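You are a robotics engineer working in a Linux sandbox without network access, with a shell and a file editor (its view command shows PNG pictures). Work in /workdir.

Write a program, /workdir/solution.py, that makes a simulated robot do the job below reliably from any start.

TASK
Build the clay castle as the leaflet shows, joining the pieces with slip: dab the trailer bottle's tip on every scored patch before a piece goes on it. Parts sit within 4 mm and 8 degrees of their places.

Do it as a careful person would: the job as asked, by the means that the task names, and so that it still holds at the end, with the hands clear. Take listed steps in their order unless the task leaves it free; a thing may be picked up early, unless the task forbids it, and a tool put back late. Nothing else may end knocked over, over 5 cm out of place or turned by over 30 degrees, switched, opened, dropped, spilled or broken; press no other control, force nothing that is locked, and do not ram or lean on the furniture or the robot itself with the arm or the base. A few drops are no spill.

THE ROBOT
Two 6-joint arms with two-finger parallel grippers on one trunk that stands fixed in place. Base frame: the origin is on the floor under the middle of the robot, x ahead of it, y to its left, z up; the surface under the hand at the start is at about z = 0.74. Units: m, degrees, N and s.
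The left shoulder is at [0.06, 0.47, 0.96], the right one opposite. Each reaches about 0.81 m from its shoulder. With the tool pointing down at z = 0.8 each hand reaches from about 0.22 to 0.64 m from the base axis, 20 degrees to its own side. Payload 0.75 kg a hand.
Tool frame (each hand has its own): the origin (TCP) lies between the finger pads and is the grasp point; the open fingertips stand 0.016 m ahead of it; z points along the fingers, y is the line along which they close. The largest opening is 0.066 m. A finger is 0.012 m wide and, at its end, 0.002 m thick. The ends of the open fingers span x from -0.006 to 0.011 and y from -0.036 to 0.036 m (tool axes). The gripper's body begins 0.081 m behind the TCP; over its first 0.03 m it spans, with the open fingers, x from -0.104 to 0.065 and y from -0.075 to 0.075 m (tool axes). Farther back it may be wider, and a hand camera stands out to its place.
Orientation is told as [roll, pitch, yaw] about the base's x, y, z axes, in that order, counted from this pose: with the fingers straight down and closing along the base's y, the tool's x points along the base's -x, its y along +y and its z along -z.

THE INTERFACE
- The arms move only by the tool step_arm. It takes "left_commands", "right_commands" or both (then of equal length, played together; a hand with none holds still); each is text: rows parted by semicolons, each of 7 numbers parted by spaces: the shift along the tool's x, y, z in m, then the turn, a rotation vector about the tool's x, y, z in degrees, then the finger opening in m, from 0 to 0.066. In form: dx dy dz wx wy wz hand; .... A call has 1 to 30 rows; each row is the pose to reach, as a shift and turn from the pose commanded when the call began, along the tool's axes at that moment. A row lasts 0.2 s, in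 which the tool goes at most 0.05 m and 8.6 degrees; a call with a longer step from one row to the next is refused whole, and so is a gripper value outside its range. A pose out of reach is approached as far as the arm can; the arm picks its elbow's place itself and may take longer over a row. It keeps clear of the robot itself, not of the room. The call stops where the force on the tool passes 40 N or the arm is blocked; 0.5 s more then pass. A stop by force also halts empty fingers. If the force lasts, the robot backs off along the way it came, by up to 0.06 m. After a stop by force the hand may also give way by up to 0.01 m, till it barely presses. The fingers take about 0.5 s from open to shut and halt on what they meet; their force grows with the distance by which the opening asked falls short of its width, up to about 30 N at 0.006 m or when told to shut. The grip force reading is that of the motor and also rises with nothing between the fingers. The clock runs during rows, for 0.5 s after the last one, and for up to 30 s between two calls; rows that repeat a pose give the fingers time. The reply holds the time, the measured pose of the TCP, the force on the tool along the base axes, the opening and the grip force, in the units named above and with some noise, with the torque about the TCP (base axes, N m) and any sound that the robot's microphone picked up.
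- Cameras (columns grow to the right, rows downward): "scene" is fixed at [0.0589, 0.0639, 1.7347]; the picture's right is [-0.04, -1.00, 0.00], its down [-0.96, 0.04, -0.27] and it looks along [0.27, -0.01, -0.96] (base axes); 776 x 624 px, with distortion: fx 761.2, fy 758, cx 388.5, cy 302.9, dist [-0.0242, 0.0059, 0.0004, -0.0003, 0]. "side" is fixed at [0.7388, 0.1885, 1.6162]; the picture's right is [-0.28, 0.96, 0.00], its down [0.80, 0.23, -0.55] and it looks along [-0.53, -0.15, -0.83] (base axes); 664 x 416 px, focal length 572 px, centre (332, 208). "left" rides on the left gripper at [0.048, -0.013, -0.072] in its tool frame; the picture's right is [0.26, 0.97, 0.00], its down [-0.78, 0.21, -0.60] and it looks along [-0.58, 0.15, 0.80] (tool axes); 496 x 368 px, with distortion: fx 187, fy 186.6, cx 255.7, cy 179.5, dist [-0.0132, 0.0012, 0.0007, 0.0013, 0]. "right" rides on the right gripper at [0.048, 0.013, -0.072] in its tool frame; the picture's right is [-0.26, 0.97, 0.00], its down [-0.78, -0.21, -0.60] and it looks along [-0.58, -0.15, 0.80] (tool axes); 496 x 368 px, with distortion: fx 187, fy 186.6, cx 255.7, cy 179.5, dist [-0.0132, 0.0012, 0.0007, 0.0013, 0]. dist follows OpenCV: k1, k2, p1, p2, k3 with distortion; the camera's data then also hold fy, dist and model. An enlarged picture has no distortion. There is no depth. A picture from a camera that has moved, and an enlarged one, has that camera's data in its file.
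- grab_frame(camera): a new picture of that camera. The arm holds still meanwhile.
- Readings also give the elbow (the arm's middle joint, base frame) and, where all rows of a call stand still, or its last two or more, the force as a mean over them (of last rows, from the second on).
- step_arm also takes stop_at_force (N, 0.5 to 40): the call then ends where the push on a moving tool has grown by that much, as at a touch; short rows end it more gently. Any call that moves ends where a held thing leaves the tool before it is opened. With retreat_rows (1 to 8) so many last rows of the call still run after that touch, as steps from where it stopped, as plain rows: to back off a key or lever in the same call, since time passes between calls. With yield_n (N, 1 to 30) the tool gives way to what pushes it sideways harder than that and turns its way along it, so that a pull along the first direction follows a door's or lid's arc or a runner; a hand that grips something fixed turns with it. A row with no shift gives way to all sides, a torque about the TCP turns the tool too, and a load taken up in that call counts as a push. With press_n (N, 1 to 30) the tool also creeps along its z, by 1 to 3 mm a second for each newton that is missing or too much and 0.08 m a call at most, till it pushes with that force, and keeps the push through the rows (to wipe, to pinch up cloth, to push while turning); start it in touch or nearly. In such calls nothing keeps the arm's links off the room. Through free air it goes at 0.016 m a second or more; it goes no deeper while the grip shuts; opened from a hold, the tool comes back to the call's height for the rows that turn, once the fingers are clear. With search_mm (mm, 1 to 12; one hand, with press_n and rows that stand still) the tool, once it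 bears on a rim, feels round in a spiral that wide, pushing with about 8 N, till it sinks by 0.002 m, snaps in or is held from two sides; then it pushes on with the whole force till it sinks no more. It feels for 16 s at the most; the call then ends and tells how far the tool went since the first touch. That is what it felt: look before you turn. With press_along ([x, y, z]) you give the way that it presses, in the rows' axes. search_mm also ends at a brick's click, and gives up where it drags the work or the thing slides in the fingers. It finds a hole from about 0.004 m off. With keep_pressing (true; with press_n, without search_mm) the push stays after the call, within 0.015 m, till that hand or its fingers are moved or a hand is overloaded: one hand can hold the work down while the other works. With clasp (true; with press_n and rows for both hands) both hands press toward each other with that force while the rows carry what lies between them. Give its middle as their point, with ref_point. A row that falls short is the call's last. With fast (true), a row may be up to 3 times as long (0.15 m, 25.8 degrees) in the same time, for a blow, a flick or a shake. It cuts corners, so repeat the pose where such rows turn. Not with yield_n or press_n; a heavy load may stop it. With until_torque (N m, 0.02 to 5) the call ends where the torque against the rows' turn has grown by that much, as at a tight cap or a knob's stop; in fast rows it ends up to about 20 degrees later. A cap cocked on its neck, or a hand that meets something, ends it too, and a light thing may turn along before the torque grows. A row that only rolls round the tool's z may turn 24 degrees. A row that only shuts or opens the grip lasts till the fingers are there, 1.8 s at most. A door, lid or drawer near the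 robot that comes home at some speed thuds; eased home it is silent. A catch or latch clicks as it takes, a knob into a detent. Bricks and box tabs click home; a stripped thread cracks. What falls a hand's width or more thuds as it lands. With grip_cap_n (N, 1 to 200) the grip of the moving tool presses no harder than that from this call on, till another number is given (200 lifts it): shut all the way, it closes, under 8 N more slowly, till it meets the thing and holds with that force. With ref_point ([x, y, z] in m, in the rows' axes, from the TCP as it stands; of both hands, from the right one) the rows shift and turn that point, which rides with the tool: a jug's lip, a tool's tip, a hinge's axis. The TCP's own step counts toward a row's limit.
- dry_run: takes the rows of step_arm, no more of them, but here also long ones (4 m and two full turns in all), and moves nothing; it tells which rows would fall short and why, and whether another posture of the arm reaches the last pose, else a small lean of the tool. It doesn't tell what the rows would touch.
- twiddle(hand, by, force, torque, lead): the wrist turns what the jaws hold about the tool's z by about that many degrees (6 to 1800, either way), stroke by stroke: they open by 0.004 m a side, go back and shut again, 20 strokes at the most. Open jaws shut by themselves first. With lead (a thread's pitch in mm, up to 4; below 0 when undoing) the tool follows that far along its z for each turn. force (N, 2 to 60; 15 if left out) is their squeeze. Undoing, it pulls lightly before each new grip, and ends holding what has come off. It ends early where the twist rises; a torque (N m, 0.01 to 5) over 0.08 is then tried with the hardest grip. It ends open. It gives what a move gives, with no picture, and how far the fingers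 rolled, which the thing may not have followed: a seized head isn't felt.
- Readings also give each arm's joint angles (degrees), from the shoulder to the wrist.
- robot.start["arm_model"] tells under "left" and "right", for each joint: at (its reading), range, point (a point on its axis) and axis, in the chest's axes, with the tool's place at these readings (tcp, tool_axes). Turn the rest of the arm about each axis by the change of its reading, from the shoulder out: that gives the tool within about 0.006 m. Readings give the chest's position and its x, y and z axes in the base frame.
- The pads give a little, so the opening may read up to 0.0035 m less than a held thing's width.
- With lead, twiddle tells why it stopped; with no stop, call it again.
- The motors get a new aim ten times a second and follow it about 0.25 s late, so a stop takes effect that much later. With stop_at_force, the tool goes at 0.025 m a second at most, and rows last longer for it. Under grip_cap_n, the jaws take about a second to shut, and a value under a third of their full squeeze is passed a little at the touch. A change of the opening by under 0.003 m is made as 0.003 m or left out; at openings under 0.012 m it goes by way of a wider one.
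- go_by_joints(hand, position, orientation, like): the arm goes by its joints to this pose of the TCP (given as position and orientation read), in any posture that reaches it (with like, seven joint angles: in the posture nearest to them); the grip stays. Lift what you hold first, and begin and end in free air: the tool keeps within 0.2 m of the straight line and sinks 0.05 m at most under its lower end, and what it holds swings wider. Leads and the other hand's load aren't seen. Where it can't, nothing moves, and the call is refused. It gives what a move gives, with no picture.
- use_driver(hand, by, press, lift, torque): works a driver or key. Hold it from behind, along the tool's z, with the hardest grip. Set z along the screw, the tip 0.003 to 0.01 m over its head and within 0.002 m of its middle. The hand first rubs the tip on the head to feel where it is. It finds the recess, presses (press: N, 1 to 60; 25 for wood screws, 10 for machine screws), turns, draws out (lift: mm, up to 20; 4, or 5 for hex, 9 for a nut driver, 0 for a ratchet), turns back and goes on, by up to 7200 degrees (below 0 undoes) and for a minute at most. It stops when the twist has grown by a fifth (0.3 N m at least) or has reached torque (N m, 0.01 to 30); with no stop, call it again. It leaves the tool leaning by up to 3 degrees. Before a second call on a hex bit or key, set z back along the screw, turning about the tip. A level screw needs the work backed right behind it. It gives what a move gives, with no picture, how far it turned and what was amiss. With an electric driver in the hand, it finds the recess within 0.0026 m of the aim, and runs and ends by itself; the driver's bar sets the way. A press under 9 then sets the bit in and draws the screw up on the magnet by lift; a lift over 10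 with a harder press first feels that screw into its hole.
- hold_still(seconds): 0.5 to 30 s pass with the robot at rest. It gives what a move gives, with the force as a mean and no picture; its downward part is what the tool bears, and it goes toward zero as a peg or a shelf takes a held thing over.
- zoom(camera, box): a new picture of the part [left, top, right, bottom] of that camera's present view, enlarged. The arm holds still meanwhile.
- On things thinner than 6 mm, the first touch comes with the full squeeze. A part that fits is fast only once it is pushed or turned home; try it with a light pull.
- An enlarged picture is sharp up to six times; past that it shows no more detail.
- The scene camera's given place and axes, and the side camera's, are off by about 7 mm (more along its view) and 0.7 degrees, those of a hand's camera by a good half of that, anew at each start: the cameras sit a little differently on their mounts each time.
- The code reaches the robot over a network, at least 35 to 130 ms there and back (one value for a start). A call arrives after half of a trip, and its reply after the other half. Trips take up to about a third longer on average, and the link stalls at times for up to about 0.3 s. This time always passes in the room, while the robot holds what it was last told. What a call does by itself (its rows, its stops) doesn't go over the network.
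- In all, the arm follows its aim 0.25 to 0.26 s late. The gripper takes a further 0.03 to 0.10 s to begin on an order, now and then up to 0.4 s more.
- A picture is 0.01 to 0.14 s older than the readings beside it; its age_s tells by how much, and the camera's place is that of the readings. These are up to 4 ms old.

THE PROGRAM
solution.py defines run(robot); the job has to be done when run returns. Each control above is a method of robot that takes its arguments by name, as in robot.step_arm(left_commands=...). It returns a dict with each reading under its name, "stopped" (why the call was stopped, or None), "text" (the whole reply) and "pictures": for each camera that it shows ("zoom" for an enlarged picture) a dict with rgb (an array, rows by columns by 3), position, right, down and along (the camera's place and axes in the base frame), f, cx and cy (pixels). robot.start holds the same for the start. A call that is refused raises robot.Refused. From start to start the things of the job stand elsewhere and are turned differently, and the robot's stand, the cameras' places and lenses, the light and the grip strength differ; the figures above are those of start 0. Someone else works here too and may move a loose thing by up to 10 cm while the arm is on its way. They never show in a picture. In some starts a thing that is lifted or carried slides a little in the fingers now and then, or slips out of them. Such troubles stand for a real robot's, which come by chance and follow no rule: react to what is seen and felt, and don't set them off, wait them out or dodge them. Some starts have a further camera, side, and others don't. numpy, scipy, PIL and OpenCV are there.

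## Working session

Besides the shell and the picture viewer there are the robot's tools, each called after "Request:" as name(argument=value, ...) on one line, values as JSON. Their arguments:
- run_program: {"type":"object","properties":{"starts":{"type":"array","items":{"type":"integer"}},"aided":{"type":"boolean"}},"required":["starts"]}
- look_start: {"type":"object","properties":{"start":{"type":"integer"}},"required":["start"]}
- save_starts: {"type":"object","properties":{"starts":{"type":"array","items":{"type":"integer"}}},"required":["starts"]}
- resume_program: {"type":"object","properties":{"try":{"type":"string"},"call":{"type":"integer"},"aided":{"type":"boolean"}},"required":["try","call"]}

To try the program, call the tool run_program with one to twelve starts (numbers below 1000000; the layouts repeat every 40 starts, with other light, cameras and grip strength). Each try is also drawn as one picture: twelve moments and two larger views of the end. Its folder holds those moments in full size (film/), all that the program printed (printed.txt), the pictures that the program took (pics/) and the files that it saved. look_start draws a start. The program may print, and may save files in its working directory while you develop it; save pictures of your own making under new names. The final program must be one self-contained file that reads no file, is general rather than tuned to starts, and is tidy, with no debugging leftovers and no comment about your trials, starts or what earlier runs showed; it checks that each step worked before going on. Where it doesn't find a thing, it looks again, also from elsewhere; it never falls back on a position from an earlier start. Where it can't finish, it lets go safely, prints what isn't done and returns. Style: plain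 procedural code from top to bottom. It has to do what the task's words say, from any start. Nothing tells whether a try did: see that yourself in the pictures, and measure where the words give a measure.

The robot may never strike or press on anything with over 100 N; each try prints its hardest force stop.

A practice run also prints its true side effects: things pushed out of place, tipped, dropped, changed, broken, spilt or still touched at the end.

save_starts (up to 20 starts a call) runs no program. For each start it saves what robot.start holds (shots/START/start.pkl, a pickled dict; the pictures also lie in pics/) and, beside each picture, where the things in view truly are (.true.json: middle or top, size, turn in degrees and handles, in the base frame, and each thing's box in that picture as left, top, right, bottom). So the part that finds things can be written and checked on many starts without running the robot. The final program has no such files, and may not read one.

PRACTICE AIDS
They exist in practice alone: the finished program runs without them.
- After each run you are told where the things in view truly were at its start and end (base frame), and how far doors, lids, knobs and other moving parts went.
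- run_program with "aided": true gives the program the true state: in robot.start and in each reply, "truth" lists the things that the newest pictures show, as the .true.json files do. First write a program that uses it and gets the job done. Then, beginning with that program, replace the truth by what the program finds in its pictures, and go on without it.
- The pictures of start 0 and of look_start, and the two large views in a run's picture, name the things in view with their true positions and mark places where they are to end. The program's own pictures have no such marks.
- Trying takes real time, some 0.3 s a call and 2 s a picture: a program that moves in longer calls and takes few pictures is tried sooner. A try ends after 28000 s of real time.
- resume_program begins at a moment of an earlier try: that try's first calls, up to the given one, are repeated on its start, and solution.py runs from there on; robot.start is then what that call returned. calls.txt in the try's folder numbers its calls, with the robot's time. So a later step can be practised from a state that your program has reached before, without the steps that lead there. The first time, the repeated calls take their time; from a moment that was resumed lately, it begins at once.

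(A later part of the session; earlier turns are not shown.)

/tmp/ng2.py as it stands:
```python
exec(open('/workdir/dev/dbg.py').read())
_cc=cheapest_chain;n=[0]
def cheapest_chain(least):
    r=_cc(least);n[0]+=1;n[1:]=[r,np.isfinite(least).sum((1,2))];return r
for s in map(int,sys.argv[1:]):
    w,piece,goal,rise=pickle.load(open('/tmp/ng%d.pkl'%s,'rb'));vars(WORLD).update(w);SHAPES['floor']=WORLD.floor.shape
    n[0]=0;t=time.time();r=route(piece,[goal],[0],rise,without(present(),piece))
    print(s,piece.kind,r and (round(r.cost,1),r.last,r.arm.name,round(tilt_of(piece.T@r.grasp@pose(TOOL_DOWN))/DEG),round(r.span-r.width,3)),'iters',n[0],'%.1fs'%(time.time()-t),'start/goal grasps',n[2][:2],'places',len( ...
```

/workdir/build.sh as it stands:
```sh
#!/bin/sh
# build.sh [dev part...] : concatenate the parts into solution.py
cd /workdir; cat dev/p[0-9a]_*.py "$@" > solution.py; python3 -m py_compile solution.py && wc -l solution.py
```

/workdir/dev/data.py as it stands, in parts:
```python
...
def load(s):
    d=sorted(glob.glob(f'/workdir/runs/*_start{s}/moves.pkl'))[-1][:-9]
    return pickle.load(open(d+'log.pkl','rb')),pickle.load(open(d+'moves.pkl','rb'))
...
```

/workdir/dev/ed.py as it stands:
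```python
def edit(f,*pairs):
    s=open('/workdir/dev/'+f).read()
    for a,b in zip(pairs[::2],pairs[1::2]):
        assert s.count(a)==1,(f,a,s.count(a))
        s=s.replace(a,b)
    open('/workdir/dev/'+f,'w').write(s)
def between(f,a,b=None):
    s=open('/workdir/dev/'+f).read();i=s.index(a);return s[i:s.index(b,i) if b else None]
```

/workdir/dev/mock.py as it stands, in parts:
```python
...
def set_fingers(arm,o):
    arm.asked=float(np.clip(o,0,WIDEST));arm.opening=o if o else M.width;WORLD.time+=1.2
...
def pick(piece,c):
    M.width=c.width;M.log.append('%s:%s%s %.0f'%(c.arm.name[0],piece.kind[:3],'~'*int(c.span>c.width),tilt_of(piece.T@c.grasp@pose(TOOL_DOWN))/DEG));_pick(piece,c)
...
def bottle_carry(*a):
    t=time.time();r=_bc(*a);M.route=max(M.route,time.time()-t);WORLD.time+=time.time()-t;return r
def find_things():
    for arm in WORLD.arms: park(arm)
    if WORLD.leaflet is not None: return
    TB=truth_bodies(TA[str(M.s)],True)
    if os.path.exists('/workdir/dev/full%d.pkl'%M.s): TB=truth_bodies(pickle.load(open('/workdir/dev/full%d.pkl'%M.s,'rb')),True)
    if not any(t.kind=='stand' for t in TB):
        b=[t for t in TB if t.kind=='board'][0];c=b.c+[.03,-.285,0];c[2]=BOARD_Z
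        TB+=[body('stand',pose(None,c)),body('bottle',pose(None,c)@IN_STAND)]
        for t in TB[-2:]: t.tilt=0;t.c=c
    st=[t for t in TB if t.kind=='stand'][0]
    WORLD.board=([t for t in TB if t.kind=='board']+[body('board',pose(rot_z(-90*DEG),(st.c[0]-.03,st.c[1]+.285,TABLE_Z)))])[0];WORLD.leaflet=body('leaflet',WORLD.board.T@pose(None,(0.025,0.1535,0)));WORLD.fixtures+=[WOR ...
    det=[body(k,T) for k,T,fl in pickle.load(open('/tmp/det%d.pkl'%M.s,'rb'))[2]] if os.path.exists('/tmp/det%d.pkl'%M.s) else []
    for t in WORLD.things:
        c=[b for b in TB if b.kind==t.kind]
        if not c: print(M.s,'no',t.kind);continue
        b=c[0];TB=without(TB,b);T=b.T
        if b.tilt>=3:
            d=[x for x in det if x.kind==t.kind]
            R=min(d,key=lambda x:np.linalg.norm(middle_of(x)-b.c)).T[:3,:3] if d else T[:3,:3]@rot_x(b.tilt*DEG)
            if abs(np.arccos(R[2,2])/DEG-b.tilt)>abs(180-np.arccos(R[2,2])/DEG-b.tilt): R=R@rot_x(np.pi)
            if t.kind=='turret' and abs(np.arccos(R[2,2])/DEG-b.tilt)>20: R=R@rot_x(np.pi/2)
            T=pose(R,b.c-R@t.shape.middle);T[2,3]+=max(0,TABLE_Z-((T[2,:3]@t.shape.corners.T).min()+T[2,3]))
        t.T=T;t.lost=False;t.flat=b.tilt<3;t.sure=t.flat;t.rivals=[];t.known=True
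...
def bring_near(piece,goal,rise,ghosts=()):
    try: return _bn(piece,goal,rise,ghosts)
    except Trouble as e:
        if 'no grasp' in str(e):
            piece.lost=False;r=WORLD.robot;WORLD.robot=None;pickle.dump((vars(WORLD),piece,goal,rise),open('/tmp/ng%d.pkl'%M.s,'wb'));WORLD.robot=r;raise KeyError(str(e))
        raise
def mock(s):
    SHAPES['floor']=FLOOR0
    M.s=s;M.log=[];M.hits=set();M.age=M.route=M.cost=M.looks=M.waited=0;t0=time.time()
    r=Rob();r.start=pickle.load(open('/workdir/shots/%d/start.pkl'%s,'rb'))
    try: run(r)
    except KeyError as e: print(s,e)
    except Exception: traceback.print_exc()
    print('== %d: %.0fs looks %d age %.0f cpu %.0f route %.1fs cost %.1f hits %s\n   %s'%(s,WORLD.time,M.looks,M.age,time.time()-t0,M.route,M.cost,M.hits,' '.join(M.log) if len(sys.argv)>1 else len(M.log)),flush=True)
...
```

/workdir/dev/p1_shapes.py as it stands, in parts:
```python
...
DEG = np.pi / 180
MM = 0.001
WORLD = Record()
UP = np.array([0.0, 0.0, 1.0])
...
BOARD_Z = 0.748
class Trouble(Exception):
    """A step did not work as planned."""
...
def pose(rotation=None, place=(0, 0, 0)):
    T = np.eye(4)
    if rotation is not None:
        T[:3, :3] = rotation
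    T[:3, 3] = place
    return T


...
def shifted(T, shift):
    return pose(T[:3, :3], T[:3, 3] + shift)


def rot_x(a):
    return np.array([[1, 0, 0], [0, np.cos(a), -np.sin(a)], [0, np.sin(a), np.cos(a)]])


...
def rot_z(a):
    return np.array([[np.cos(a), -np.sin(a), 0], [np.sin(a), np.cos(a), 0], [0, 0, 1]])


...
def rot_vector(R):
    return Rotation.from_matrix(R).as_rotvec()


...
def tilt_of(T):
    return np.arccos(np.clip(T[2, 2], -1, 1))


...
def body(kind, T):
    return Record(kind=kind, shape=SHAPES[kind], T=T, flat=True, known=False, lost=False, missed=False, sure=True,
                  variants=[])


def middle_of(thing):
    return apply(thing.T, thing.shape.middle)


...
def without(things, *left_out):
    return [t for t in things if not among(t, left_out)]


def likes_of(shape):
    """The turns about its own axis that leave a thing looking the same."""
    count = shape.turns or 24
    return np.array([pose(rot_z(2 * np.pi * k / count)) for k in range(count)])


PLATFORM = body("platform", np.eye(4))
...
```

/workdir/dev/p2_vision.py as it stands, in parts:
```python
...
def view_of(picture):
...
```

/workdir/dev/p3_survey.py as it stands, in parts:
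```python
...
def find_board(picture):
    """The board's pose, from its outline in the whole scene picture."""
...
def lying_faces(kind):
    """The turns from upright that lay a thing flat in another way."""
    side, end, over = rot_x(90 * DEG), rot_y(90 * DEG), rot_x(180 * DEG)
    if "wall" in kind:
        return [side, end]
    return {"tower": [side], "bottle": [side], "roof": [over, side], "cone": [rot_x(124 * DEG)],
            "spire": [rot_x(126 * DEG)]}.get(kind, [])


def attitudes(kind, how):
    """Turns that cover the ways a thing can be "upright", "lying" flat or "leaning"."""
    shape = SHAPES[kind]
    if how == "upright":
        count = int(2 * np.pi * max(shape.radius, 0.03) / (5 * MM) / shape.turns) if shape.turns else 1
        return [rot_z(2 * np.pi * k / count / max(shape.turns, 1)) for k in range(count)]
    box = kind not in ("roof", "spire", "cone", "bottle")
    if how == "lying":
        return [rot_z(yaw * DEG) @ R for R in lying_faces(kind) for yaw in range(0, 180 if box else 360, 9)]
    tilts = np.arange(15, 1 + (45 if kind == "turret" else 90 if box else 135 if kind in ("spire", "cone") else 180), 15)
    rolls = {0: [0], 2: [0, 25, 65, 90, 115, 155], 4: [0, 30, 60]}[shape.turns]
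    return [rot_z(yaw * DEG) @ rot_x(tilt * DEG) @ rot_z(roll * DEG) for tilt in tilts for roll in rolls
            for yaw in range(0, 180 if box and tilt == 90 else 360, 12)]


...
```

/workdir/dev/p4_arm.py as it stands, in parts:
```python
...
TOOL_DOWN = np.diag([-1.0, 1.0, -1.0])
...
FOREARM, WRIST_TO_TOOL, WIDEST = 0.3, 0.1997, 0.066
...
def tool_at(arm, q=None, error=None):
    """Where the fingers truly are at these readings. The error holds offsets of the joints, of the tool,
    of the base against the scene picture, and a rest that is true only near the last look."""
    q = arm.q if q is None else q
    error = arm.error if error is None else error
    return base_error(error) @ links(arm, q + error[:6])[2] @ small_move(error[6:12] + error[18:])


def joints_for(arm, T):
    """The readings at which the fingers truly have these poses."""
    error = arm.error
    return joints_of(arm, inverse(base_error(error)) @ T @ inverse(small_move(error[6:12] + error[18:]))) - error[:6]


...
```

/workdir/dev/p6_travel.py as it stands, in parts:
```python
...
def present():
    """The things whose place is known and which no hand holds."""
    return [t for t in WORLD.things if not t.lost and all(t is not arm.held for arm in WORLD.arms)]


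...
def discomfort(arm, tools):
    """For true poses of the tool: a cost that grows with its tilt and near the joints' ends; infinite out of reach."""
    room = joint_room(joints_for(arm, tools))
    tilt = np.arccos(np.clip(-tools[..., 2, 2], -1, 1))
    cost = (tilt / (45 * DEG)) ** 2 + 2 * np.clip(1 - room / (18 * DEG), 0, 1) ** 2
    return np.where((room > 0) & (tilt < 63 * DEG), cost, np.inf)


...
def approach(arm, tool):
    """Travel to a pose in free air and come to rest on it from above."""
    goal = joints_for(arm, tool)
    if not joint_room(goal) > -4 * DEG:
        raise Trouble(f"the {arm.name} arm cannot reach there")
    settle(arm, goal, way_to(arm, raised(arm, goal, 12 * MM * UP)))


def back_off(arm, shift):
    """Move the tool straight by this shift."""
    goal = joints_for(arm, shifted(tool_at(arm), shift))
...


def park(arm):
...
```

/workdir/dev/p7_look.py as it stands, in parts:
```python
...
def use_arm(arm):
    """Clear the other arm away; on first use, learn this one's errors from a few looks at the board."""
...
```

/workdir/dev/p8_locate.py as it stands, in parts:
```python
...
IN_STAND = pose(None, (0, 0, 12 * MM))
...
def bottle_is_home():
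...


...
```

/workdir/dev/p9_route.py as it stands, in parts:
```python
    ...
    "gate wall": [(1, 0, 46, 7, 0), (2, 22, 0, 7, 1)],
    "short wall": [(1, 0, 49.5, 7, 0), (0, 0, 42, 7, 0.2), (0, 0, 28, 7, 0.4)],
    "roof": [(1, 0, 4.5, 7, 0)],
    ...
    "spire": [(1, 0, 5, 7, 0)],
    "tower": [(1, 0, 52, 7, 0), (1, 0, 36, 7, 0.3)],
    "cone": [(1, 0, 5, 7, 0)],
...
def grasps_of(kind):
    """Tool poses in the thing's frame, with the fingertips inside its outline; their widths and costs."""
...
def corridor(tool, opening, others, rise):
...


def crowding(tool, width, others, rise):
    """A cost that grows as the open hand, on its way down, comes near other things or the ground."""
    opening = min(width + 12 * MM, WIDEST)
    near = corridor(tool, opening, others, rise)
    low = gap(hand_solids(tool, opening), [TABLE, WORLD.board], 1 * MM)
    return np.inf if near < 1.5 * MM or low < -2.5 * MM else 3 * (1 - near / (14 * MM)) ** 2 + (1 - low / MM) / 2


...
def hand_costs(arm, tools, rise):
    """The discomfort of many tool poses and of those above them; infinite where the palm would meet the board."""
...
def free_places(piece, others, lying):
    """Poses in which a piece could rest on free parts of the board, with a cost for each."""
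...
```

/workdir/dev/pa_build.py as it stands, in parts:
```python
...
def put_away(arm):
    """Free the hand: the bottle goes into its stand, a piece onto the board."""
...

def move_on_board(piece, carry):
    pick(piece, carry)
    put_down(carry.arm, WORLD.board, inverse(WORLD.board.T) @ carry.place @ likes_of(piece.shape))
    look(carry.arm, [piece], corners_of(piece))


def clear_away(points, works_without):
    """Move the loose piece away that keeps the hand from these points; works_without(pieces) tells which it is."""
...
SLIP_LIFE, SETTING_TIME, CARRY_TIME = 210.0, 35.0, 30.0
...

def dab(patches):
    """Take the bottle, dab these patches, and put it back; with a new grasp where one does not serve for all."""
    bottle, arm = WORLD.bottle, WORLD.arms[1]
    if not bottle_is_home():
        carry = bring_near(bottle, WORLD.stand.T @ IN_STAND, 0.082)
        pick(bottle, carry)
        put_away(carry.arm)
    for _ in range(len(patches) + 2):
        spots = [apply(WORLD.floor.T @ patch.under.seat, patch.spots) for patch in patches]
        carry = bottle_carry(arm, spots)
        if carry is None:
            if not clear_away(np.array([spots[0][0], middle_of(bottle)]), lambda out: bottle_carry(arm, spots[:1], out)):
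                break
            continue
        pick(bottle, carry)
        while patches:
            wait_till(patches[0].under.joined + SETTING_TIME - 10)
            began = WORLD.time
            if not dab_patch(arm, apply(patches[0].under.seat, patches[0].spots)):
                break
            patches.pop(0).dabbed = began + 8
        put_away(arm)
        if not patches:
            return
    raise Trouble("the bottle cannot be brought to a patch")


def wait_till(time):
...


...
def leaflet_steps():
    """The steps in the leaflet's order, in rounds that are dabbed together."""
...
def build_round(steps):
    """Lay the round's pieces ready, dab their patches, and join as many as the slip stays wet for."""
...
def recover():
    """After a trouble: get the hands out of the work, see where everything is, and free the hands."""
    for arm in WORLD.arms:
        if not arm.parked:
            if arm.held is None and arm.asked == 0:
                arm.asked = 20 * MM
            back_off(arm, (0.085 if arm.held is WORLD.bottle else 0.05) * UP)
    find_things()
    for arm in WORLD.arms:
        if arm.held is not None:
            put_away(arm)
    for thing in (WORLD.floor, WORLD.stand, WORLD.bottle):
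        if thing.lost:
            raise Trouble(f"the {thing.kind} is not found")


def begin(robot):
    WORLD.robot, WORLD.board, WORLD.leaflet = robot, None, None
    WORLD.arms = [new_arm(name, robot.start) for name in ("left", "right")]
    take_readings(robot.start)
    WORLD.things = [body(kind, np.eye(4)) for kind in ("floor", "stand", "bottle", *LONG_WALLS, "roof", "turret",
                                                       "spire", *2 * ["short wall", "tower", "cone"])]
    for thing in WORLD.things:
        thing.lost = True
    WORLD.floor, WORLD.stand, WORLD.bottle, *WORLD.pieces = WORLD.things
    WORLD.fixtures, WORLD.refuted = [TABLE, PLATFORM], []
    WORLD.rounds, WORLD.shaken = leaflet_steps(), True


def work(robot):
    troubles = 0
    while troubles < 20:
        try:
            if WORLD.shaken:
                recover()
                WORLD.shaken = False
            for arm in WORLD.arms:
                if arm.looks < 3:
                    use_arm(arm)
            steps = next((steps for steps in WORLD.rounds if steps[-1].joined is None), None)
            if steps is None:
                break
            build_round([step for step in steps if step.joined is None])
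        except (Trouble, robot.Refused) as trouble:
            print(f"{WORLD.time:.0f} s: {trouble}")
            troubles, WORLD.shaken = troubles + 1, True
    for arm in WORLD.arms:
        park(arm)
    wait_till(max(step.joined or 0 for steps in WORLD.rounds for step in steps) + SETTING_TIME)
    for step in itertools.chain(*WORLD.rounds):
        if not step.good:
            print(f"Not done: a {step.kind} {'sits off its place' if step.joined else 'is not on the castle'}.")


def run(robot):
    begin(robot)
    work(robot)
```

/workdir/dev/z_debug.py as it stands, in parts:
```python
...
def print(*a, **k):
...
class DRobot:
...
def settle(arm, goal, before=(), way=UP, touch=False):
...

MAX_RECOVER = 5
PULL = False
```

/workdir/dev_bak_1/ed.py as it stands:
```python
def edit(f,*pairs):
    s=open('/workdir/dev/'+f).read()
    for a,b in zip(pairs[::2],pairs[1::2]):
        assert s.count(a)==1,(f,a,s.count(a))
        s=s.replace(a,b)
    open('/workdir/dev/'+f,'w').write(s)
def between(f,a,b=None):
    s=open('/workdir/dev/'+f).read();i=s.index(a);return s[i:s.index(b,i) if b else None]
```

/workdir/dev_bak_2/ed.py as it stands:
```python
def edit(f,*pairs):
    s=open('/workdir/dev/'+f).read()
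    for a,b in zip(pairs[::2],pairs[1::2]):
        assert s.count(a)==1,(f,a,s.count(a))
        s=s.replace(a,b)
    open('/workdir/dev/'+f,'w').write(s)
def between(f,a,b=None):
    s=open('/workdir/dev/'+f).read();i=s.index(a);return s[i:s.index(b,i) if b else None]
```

```bash
cd /workdir && python3 - <<'E'
import sys; sys.path.insert(0,'dev')
from ed import *
edit('p3_survey.py','''    return {"tower": [side], "bottle": [side], "roof": [over, side], "cone": [rot_x(124 * DEG)],
            "spire": [rot_x(126 * DEG)]}.get(kind, [])''','''    return {"roof": [over, side], "cone": [rot_x(124 * DEG)], "spire": [rot_x(126 * DEG)]}.get(kind, [side])''',
'''        return [rot_z(yaw * DEG) @ R for R in lying_faces(kind) for yaw in range(0, 180 if box else 360, 9)]''',
'''        return [rot_z(yaw * DEG) @ R for R in lying_faces(kind) for yaw in range(0, 180 if box else 360, 9)
                if kind != "turret"]''')
edit('p9_route.py','''    "short wall": [(1, 0, 49.5, 7, 0), (0, 0, 42, 7, 0.2), (0, 0, 28, 7, 0.4)],''','''    "short wall": [(1, 0, 49.5, 7, 0), (0, 0, 42, 7, 0.2), (0, 0, 28, 7, 0.4), (1, 0, 10, 7, 1), (0, 0, 13, 7, 1)],''',
'''(1, 0, 36, 7, 0.3)],''','''(1, 0, 36, 7, 0.3), (1, 0, 18, 7, 1.5)],''',
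'''    return np.inf if near < 1.5 * MM or low < -2.5 * MM else 3 * (1 - near / (14 * MM)) ** 2 + (1 - low / MM) / 2
''','''    if near < -2 * MM or low < -2.5 * MM:
        return np.inf
    return 3 * (1 - near / (14 * MM)) ** 2 + 4 * max(1.5 - near / MM, 0) + (1 - low / MM) / 2
''')
s=open('dev/mock.py').read()
s=s.replace("(vars(WORLD),piece,goal,rise)","(vars(WORLD),piece,goal,rise,ghosts)").replace("b=[t for t in TB if t.kind=='board'][0];c=b.c+[.03,-.285,0];c[2]=BOARD_Z","c=find_board(view_of(WORLD.robot.start['pictures']['scene'])).T[:3,3]+[.03,-.285,0];c[2]=BOARD_Z")
open('dev/mock.py','w').write(s)
E
export OMP_NUM_THREADS=1; python3 dev/mock.py 0 13 30 4 19 22 32 8 2>&1 | cut -c1-330
```

```text
== 0: 867s looks 124 age 149 cpu 21 route 1.3s cost 8.9 hits set()
   B20/121 l:win 0>0* l:sho 0>0* l:sho 0>0* l:gat 0>0* B20/121 r:roo 20>20* B20/121 l:tur 10>10* B20/121 r:spi 20>20* l:tow 10>10* l:tow 0>0* r:con 0>0 B20/121 r:con 10>10* r:con 30>30*
== 13: 836s looks 124 age 156 cpu 24 route 0.6s cost 3.9 hits set()
   l:sho 0>0 B20/121 l:win 30>30* l:sho 20>20* r:sho 10>10* l:gat 20>20* B20/121 r:roo 0>0* B20/121 l:tur 20>20* B20/121 r:spi 0>0* l:tow 10>10* r:tow 40>40* B20/121 r:con 10>10* r:con 10>10*
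== 30: 890s looks 131 age 153 cpu 26 route 1.5s cost 22.7 hits set()
   l:sho 6>50 B0/121 B20/121 l:win 10>10* l:sho 0>0* l:sho 30>30* l:gat 10>10* B20/121 r:roo 0>0* B20/121 l:tur 10>10* l:tow 0>0 B20/121 l:spi 10>10* l:tow 10>10* r:tow 10>10* B20/121 r:con 20>20* r:con 0>0*
== 4: 856s looks 134 age 147 cpu 26 route 1.7s cost 10.2 hits set()
   l:sho 30>60 B20/121 r:win 30>30* r:sho 0>0* r:sho 30>30* r:gat 20>20* B20/121 r:roo 0>0* r:tur~ 14>10 B20/121 r:tur 30>60* l:tow 0>0 B20/121 r:spi 20>20* r:tow 0>0* r:tow 10>10* B20/121 r:con 0>0* r:con 10>10*
== 19: 1007s looks 148 age 145 cpu 26 route 0.7s cost 20.5 hits set()
   l:win 30>30 l:gat 10>10 l:sho~ 45>12 l:sho 40>50 l:gat 10>10 B20/121 r:win 10>10* r:sho 20>20* r:sho 10>10* r:gat 20>20* B20/121 r:roo 10>10* l:tur 21>10 B20/121 r:tur 30>60* l:tow 21>0 B20/121 r:spi 10>10* l:tow 50>50* r:tow 40>50* B20/121 r:con 20>20* r:con 10>10*
== 22: 885s looks 132 age 151 cpu 25 route 1.1s cost 12.4 hits set()
   l:sho 0>0 B20/121 r:win 30>30* r:sho 0>0* r:sho 0>0* r:gat 20>20* B20/121 r:roo 0>0* B20/121 r:tur 0>0* l:tow 19>0 l:tow 0>0 B20/121 r:spi 0>0* l:tow 40>50* r:tow 10>10* B20/121 r:con 10>10* r:con 30>30*
32 'no grasp takes the short wall to its place'
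== 32: 69s looks 11 age 0 cpu 4 route 0.5s cost 5.4 hits set()
   l:win 30>30
778 s: the right hand has no free way
== 8: 985s looks 140 age 179 cpu 24 route 1.3s cost 7.4 hits set()
   l:win 20>20 l:sho 20>20 l:gat 10>10 B20/121 r:win 30>30* l:sho 10>10 r:sho 40>40* r:sho 20>20* r:gat 20>20* B20/121 r:roo 30>30* B20/121 r:tur 30>30* l:tow 19>30 B30/121 r:spi 30>30* l:tow 30>30* r:tow 40>50 r:tow 20>20* B20/121 r:con 40>40* r:con 10>10*
```

```bash
cd /workdir && sed -i 's/w,piece,goal,rise=/w,piece,goal,rise,ghosts=/; s/without(present(),piece))$/without(present(),piece)+list(ghosts))/' /tmp/ng2.py && cat >> /tmp/ng2.py <<'E'
    print('floor',WORLD.floor.T[:3,3],rot_vector(WORLD.floor.T[:3,:3])/DEG,'goal',goal[:3,3],[g.kind for g in ghosts])
    G=grasps_of(piece.kind);tools=(goal@likes_of(piece.shape))[:,None]@G.T;others=without(present(),piece)+list(ghosts)+[WORLD.leaflet,PLATFORM]
    for arm in WORLD.arms:
        cost=hand_costs(arm,tools,rise)
        for i,j in np.argwhere(np.isfinite(cost)):
            op=min(G.width[j]+12*MM,WIDEST);gs={t.kind:corridor(tools[i,j],op,[t],rise) for t in others};k=min(gs,key=gs.get)
            print(arm.name,i,j,'w%.0f'%(G.width[j]/MM),'tilt %.0f'%(tilt_of(tools[i,j]@pose(TOOL_DOWN))/DEG),'%.1f'%cost[i,j],k,'%.1f'%(gs[k]/MM))
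E
python3 /tmp/ng2.py 32 | head -50
```

```text
32 short wall None iters 26 0.6s start/goal grasps [21  0] places 417 [(0, 1)]
floor [ 0.514 -0.032  0.748] [  -0.   -0. -176.] goal [ 0.551 -0.03   0.758] ['window wall']
right 0 21 w10 tilt 50 2.6 window wall -4.1
right 0 22 w10 tilt 60 4.3 window wall -4.6
right 0 54 w31 tilt 30 1.5 window wall -4.6
right 0 55 w31 tilt 40 1.1 window wall -4.7
right 0 56 w31 tilt 50 1.5 window wall -4.7
right 0 82 w31 tilt 30 1.3 window wall -4.7
right 0 83 w31 tilt 40 1.2 window wall -4.7
right 0 84 w31 tilt 50 1.9 window wall -4.7
right 0 146 w31 tilt 30 1.5 window wall -4.7
right 0 147 w31 tilt 40 1.4 window wall -4.7
right 1 10 w10 tilt 60 3.3 window wall -3.1
right 1 11 w10 tilt 50 2.6 window wall -2.4
right 1 49 w31 tilt 60 2.1 window wall -4.7
right 1 50 w31 tilt 50 1.5 window wall -4.7
right 1 51 w31 tilt 40 1.1 window wall -4.7
right 1 52 w31 tilt 30 2.0 window wall -4.4
right 1 77 w31 tilt 60 2.3 window wall -4.7
right 1 78 w31 tilt 50 1.6 window wall -4.7
right 1 79 w31 tilt 40 1.3 window wall -4.7
right 1 80 w31 tilt 30 1.7 window wall -4.7
right 1 141 w31 tilt 60 3.4 window wall -4.7
right 1 142 w31 tilt 50 1.8 window wall -4.7
right 1 143 w31 tilt 40 1.4 window wall -4.7
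right 1 144 w31 tilt 30 1.6 window wall -4.7
```

```bash
cd /workdir && python3 - <<'E'
import sys; sys.path.insert(0,'dev')
from ed import *
edit('p9_route.py','''    "short wall": [(1, 0, 49.5, 7, 0), (0, 0, 42, 7, 0.2), (0, 0, 28, 7, 0.4), (1, 0, 10, 7, 1), (0, 0, 13, 7, 1)],''','''    "short wall": [(1, 0, 49.5, 7, 0), (1, 9, 49.5, 5, 1.5), (1, -9, 49.5, 5, 1.5), (1, 0, 10, 7, 1),
                   (0, 0, 42, 7, 0.2), (0, 0, 28, 7, 0.4), (0, 0, 13, 7, 1)],''')
E
python3 /tmp/ng2.py 32 | grep -v w31; python3 - <<'E'
import json,numpy as np
T=json.load(open('/workdir/truth_all.json'))
for s in range(40):
    f=[t for t in T[str(s)] if t['name']=='castle floor']
    if f and abs(f[0]['yaw']+90)>25: print(s,f[0]['centre'],f[0]['yaw'])
print([round([t for t in T[str(s)] if t['name']=='castle floor'][0]['centre'][0],2) for s in range(40) if [t for t in T[str(s)] if t['name']=='castle floor']])
E
```

```text
32 short wall (np.float64(28.7), np.False_, 'left', 28, np.float64(0.0)) iters 370 3.5s start/goal grasps [21  9] places 417 [(0, 231), (231, 174), (174, 89), (89, 1)]
floor [ 0.514 -0.032  0.748] [  -0.   -0. -176.] goal [ 0.551 -0.03   0.758] ['window wall']
left 0 74 w10 tilt 60 3.4 floor 14.0
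left 0 75 w10 tilt 50 3.0 floor 14.0
left 1 53 w10 tilt 50 2.9 floor 14.0
left 1 54 w10 tilt 60 4.3 gate wall 11.4
right 0 21 w10 tilt 50 2.6 window wall -4.1
right 0 22 w10 tilt 60 4.3 window wall -4.6
right 0 52 w10 tilt 40 2.1 window wall -3.1
right 0 53 w10 tilt 50 2.3 window wall -3.3
right 0 54 w10 tilt 60 4.0 roof -5.7
right 0 85 w10 tilt 50 2.6 window wall -0.8
right 0 86 w10 tilt 60 4.2 window wall -4.0
right 1 10 w10 tilt 60 3.3 window wall -3.1
right 1 11 w10 tilt 50 2.6 window wall -2.4
right 1 42 w10 tilt 60 3.4 window wall -2.0
right 1 43 w10 tilt 50 2.6 window wall 2.8
right 1 74 w10 tilt 60 3.1 window wall -3.2
right 1 75 w10 tilt 50 2.3 window wall -2.6
right 1 76 w10 tilt 40 2.5 window wall -2.4
0 [0.365, 0.042, 0.753] 0.0
5 [0.438, -0.103, 0.753] 88.0
16 [0.397, -0.168, 0.753] 93.0
20 [0.445, -0.156, 0.753] 92.0
25 [0.493, -0.026, 0.753] 100.0
32 [0.514, -0.026, 0.753] -176.0
[0.36, 0.53, 0.42, 0.48, 0.42, 0.44, 0.42, 0.42, 0.52, 0.54, 0.52, 0.37, 0.37, 0.37, 0.47, 0.47, 0.4, 0.42, 0.47, 0.52, 0.45, 0.47, 0.42, 0.37, 0.47, 0.49, 0.47, 0.47, 0.42, 0.47, 0.37, 0.47, 0.51, 0.42, 0.52, 0.39, 0.42, 0.48, 0.42, 0.42]
```

```bash
cd /workdir && python3 - <<'E'
import sys; sys.path.insert(0,'dev')
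from ed import *
edit('pa_build.py','''def move_on_board(''','''def lay_down(arm):
    """The last resort for a thing that sits badly in the fingers: lower it by feel on a free place, and let go."""
    piece = arm.held
    places, costs = free_places(body("cone", np.eye(4)), present(), False)
    tools = np.array([pose(tool_at(arm)[:3, :3], T[:3, 3] + (0.03 + 2 * piece.shape.radius) * UP) for T in places])
    tool = tools[np.argmin(3 * costs + discomfort(arm, tools))] if len(places) else tool_at(arm)
    approach(arm, tool)
    while settle(arm, joints_for(arm, tool), touch=True) < 3 * MM and tool[2, 3] > BOARD_Z + 0.02:
        tool = shifted(tool, -5 * MM * UP)
    piece.lost, arm.held = True, None
    set_fingers(arm, WIDEST)
    back_off(arm, 0.06 * UP)


def free_hand(arm):
    for _ in range(3):
        try:
            return put_away(arm)
        except Trouble:
            if arm.held is None:
                raise
            back_off(arm, 0.02 * UP)
    lay_down(arm)
    raise Trouble(f"the {arm.name} hand could only lay down what it held")


def move_on_board(''',
'''def dab(patches):
    """Take the bottle, dab these patches, and put it back; with a new grasp where one does not serve for all."""
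    bottle, arm = WORLD.bottle, WORLD.arms[1]
    if not bottle_is_home():
        carry = bring_near(bottle, WORLD.stand.T @ IN_STAND, 0.082)
        pick(bottle, carry)
        put_away(carry.arm)
''','''def bring_bottle_home():
    if not bottle_is_home():
        carry = bring_near(WORLD.bottle, WORLD.stand.T @ IN_STAND, 0.082)
        pick(WORLD.bottle, carry)
        put_away(carry.arm)


def dab(patches):
    """Take the bottle, dab these patches, and put it back; with a new grasp where one does not serve for all."""
    bottle, arm = WORLD.bottle, WORLD.arms[1]
    bring_bottle_home()
''',
'''            if not clear_away(np.array([spots[0][0], middle_of(bottle)]), lambda out: bottle_carry(arm, spots[:1], out)):
''','''            ends = np.array([spots[0][0], middle_of(bottle)])
            if not clear_away(ends, lambda pieces: bottle_carry(arm, spots[:1], pieces)):
''',
'''        if arm.held is not None:
            put_away(arm)
''','''        if arm.held is not None:
            free_hand(arm)
''',
between('pa_build.py','def work(robot)'),'''def work():
    """Do what is still to do, from wherever the job stands."""
    for arm in WORLD.arms:
        use_arm(arm) if arm.looks < 3 else None
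    for steps in WORLD.rounds:
        while steps[-1].joined is None:
            build_round([step for step in steps if step.joined is None])
    bring_bottle_home()


def finish():
    """Leave the hands empty and clear of the work, let the last join set, and tell what is not done."""
    for arm, _ in itertools.product(WORLD.arms, range(3)):
        try:
            if arm.held is not None:
                free_hand(arm)
            park(arm)
        except (Trouble, WORLD.robot.Refused) as trouble:
            print(f"{WORLD.time:.0f} s: {trouble}")
    steps = list(itertools.chain(*WORLD.rounds))
    wait_till(max(step.joined or 0 for step in steps) + SETTING_TIME)
    for step in steps:
        if not step.good:
            print(f"Not done: a {step.kind} {'sits off its place' if step.joined else 'is not on the castle'}.")
    if WORLD.bottle.lost or not bottle_is_home():
        print("Not done: the bottle is not in its stand.")


def run(robot):
    begin(robot)
    for _ in range(20):
        try:
            recover()
            work()
            break
        except (Trouble, robot.Refused) as trouble:
            print(f"{WORLD.time:.0f} s: {trouble}")
    finish()
''','''        use_arm(arm) if arm.looks < 3 else None
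''','''        if arm.looks < 3:
            use_arm(arm)
''','WORLD.rounds, WORLD.shaken = leaflet_steps(), True','WORLD.rounds = leaflet_steps()',
'"""After a trouble: get the hands','"""At the start and after a trouble: get the hands')
edit('z_debug.py','''def run(robot):
    robot = DRobot(robot)
    begin(robot)
    try:
        work(robot)
''','''_run = run


def run(robot):
    robot = DRobot(robot)
    try:
        _run(robot)
''','MAX_RECOVER = 5','MAX_RECOVER = 7')
E
./build.sh dev/z_debug.py; export OMP_NUM_THREADS=1; python3 dev/mock.py 32 9 2>&1 | cut -c1-330
```

```text
2562 solution.py
== 9: 902s looks 132 age 163 cpu 21 route 1.3s cost 9.9 hits set()
   l:sho 10>10 B30/121 l:win 40>40* l:sho 30>30* r:sho 30>60* l:gat 30>30* r:roo 0>0 B20/121 l:roo 30>30* B20/121 l:tur 30>30* l:tow 20>20 B30/121 l:spi 30>30* l:tow 20>20* r:tow 40>40* B20/121 l:con 40>40* r:con 40>40*
32 'no grasp takes the tower to its place'
== 32: 594s looks 86 age 162 cpu 22 route 3.2s cost 28.7 hits set()
   l:win 30>30 l:sho 28>30 l:sho 10>10 l:sho 30>60 B20/121 r:win 20>20* l:sho 50>50* l:sho 40>40* l:gat 40>40* B20/121 r:roo 20>20* B20/121 r:tur 20>20*
```

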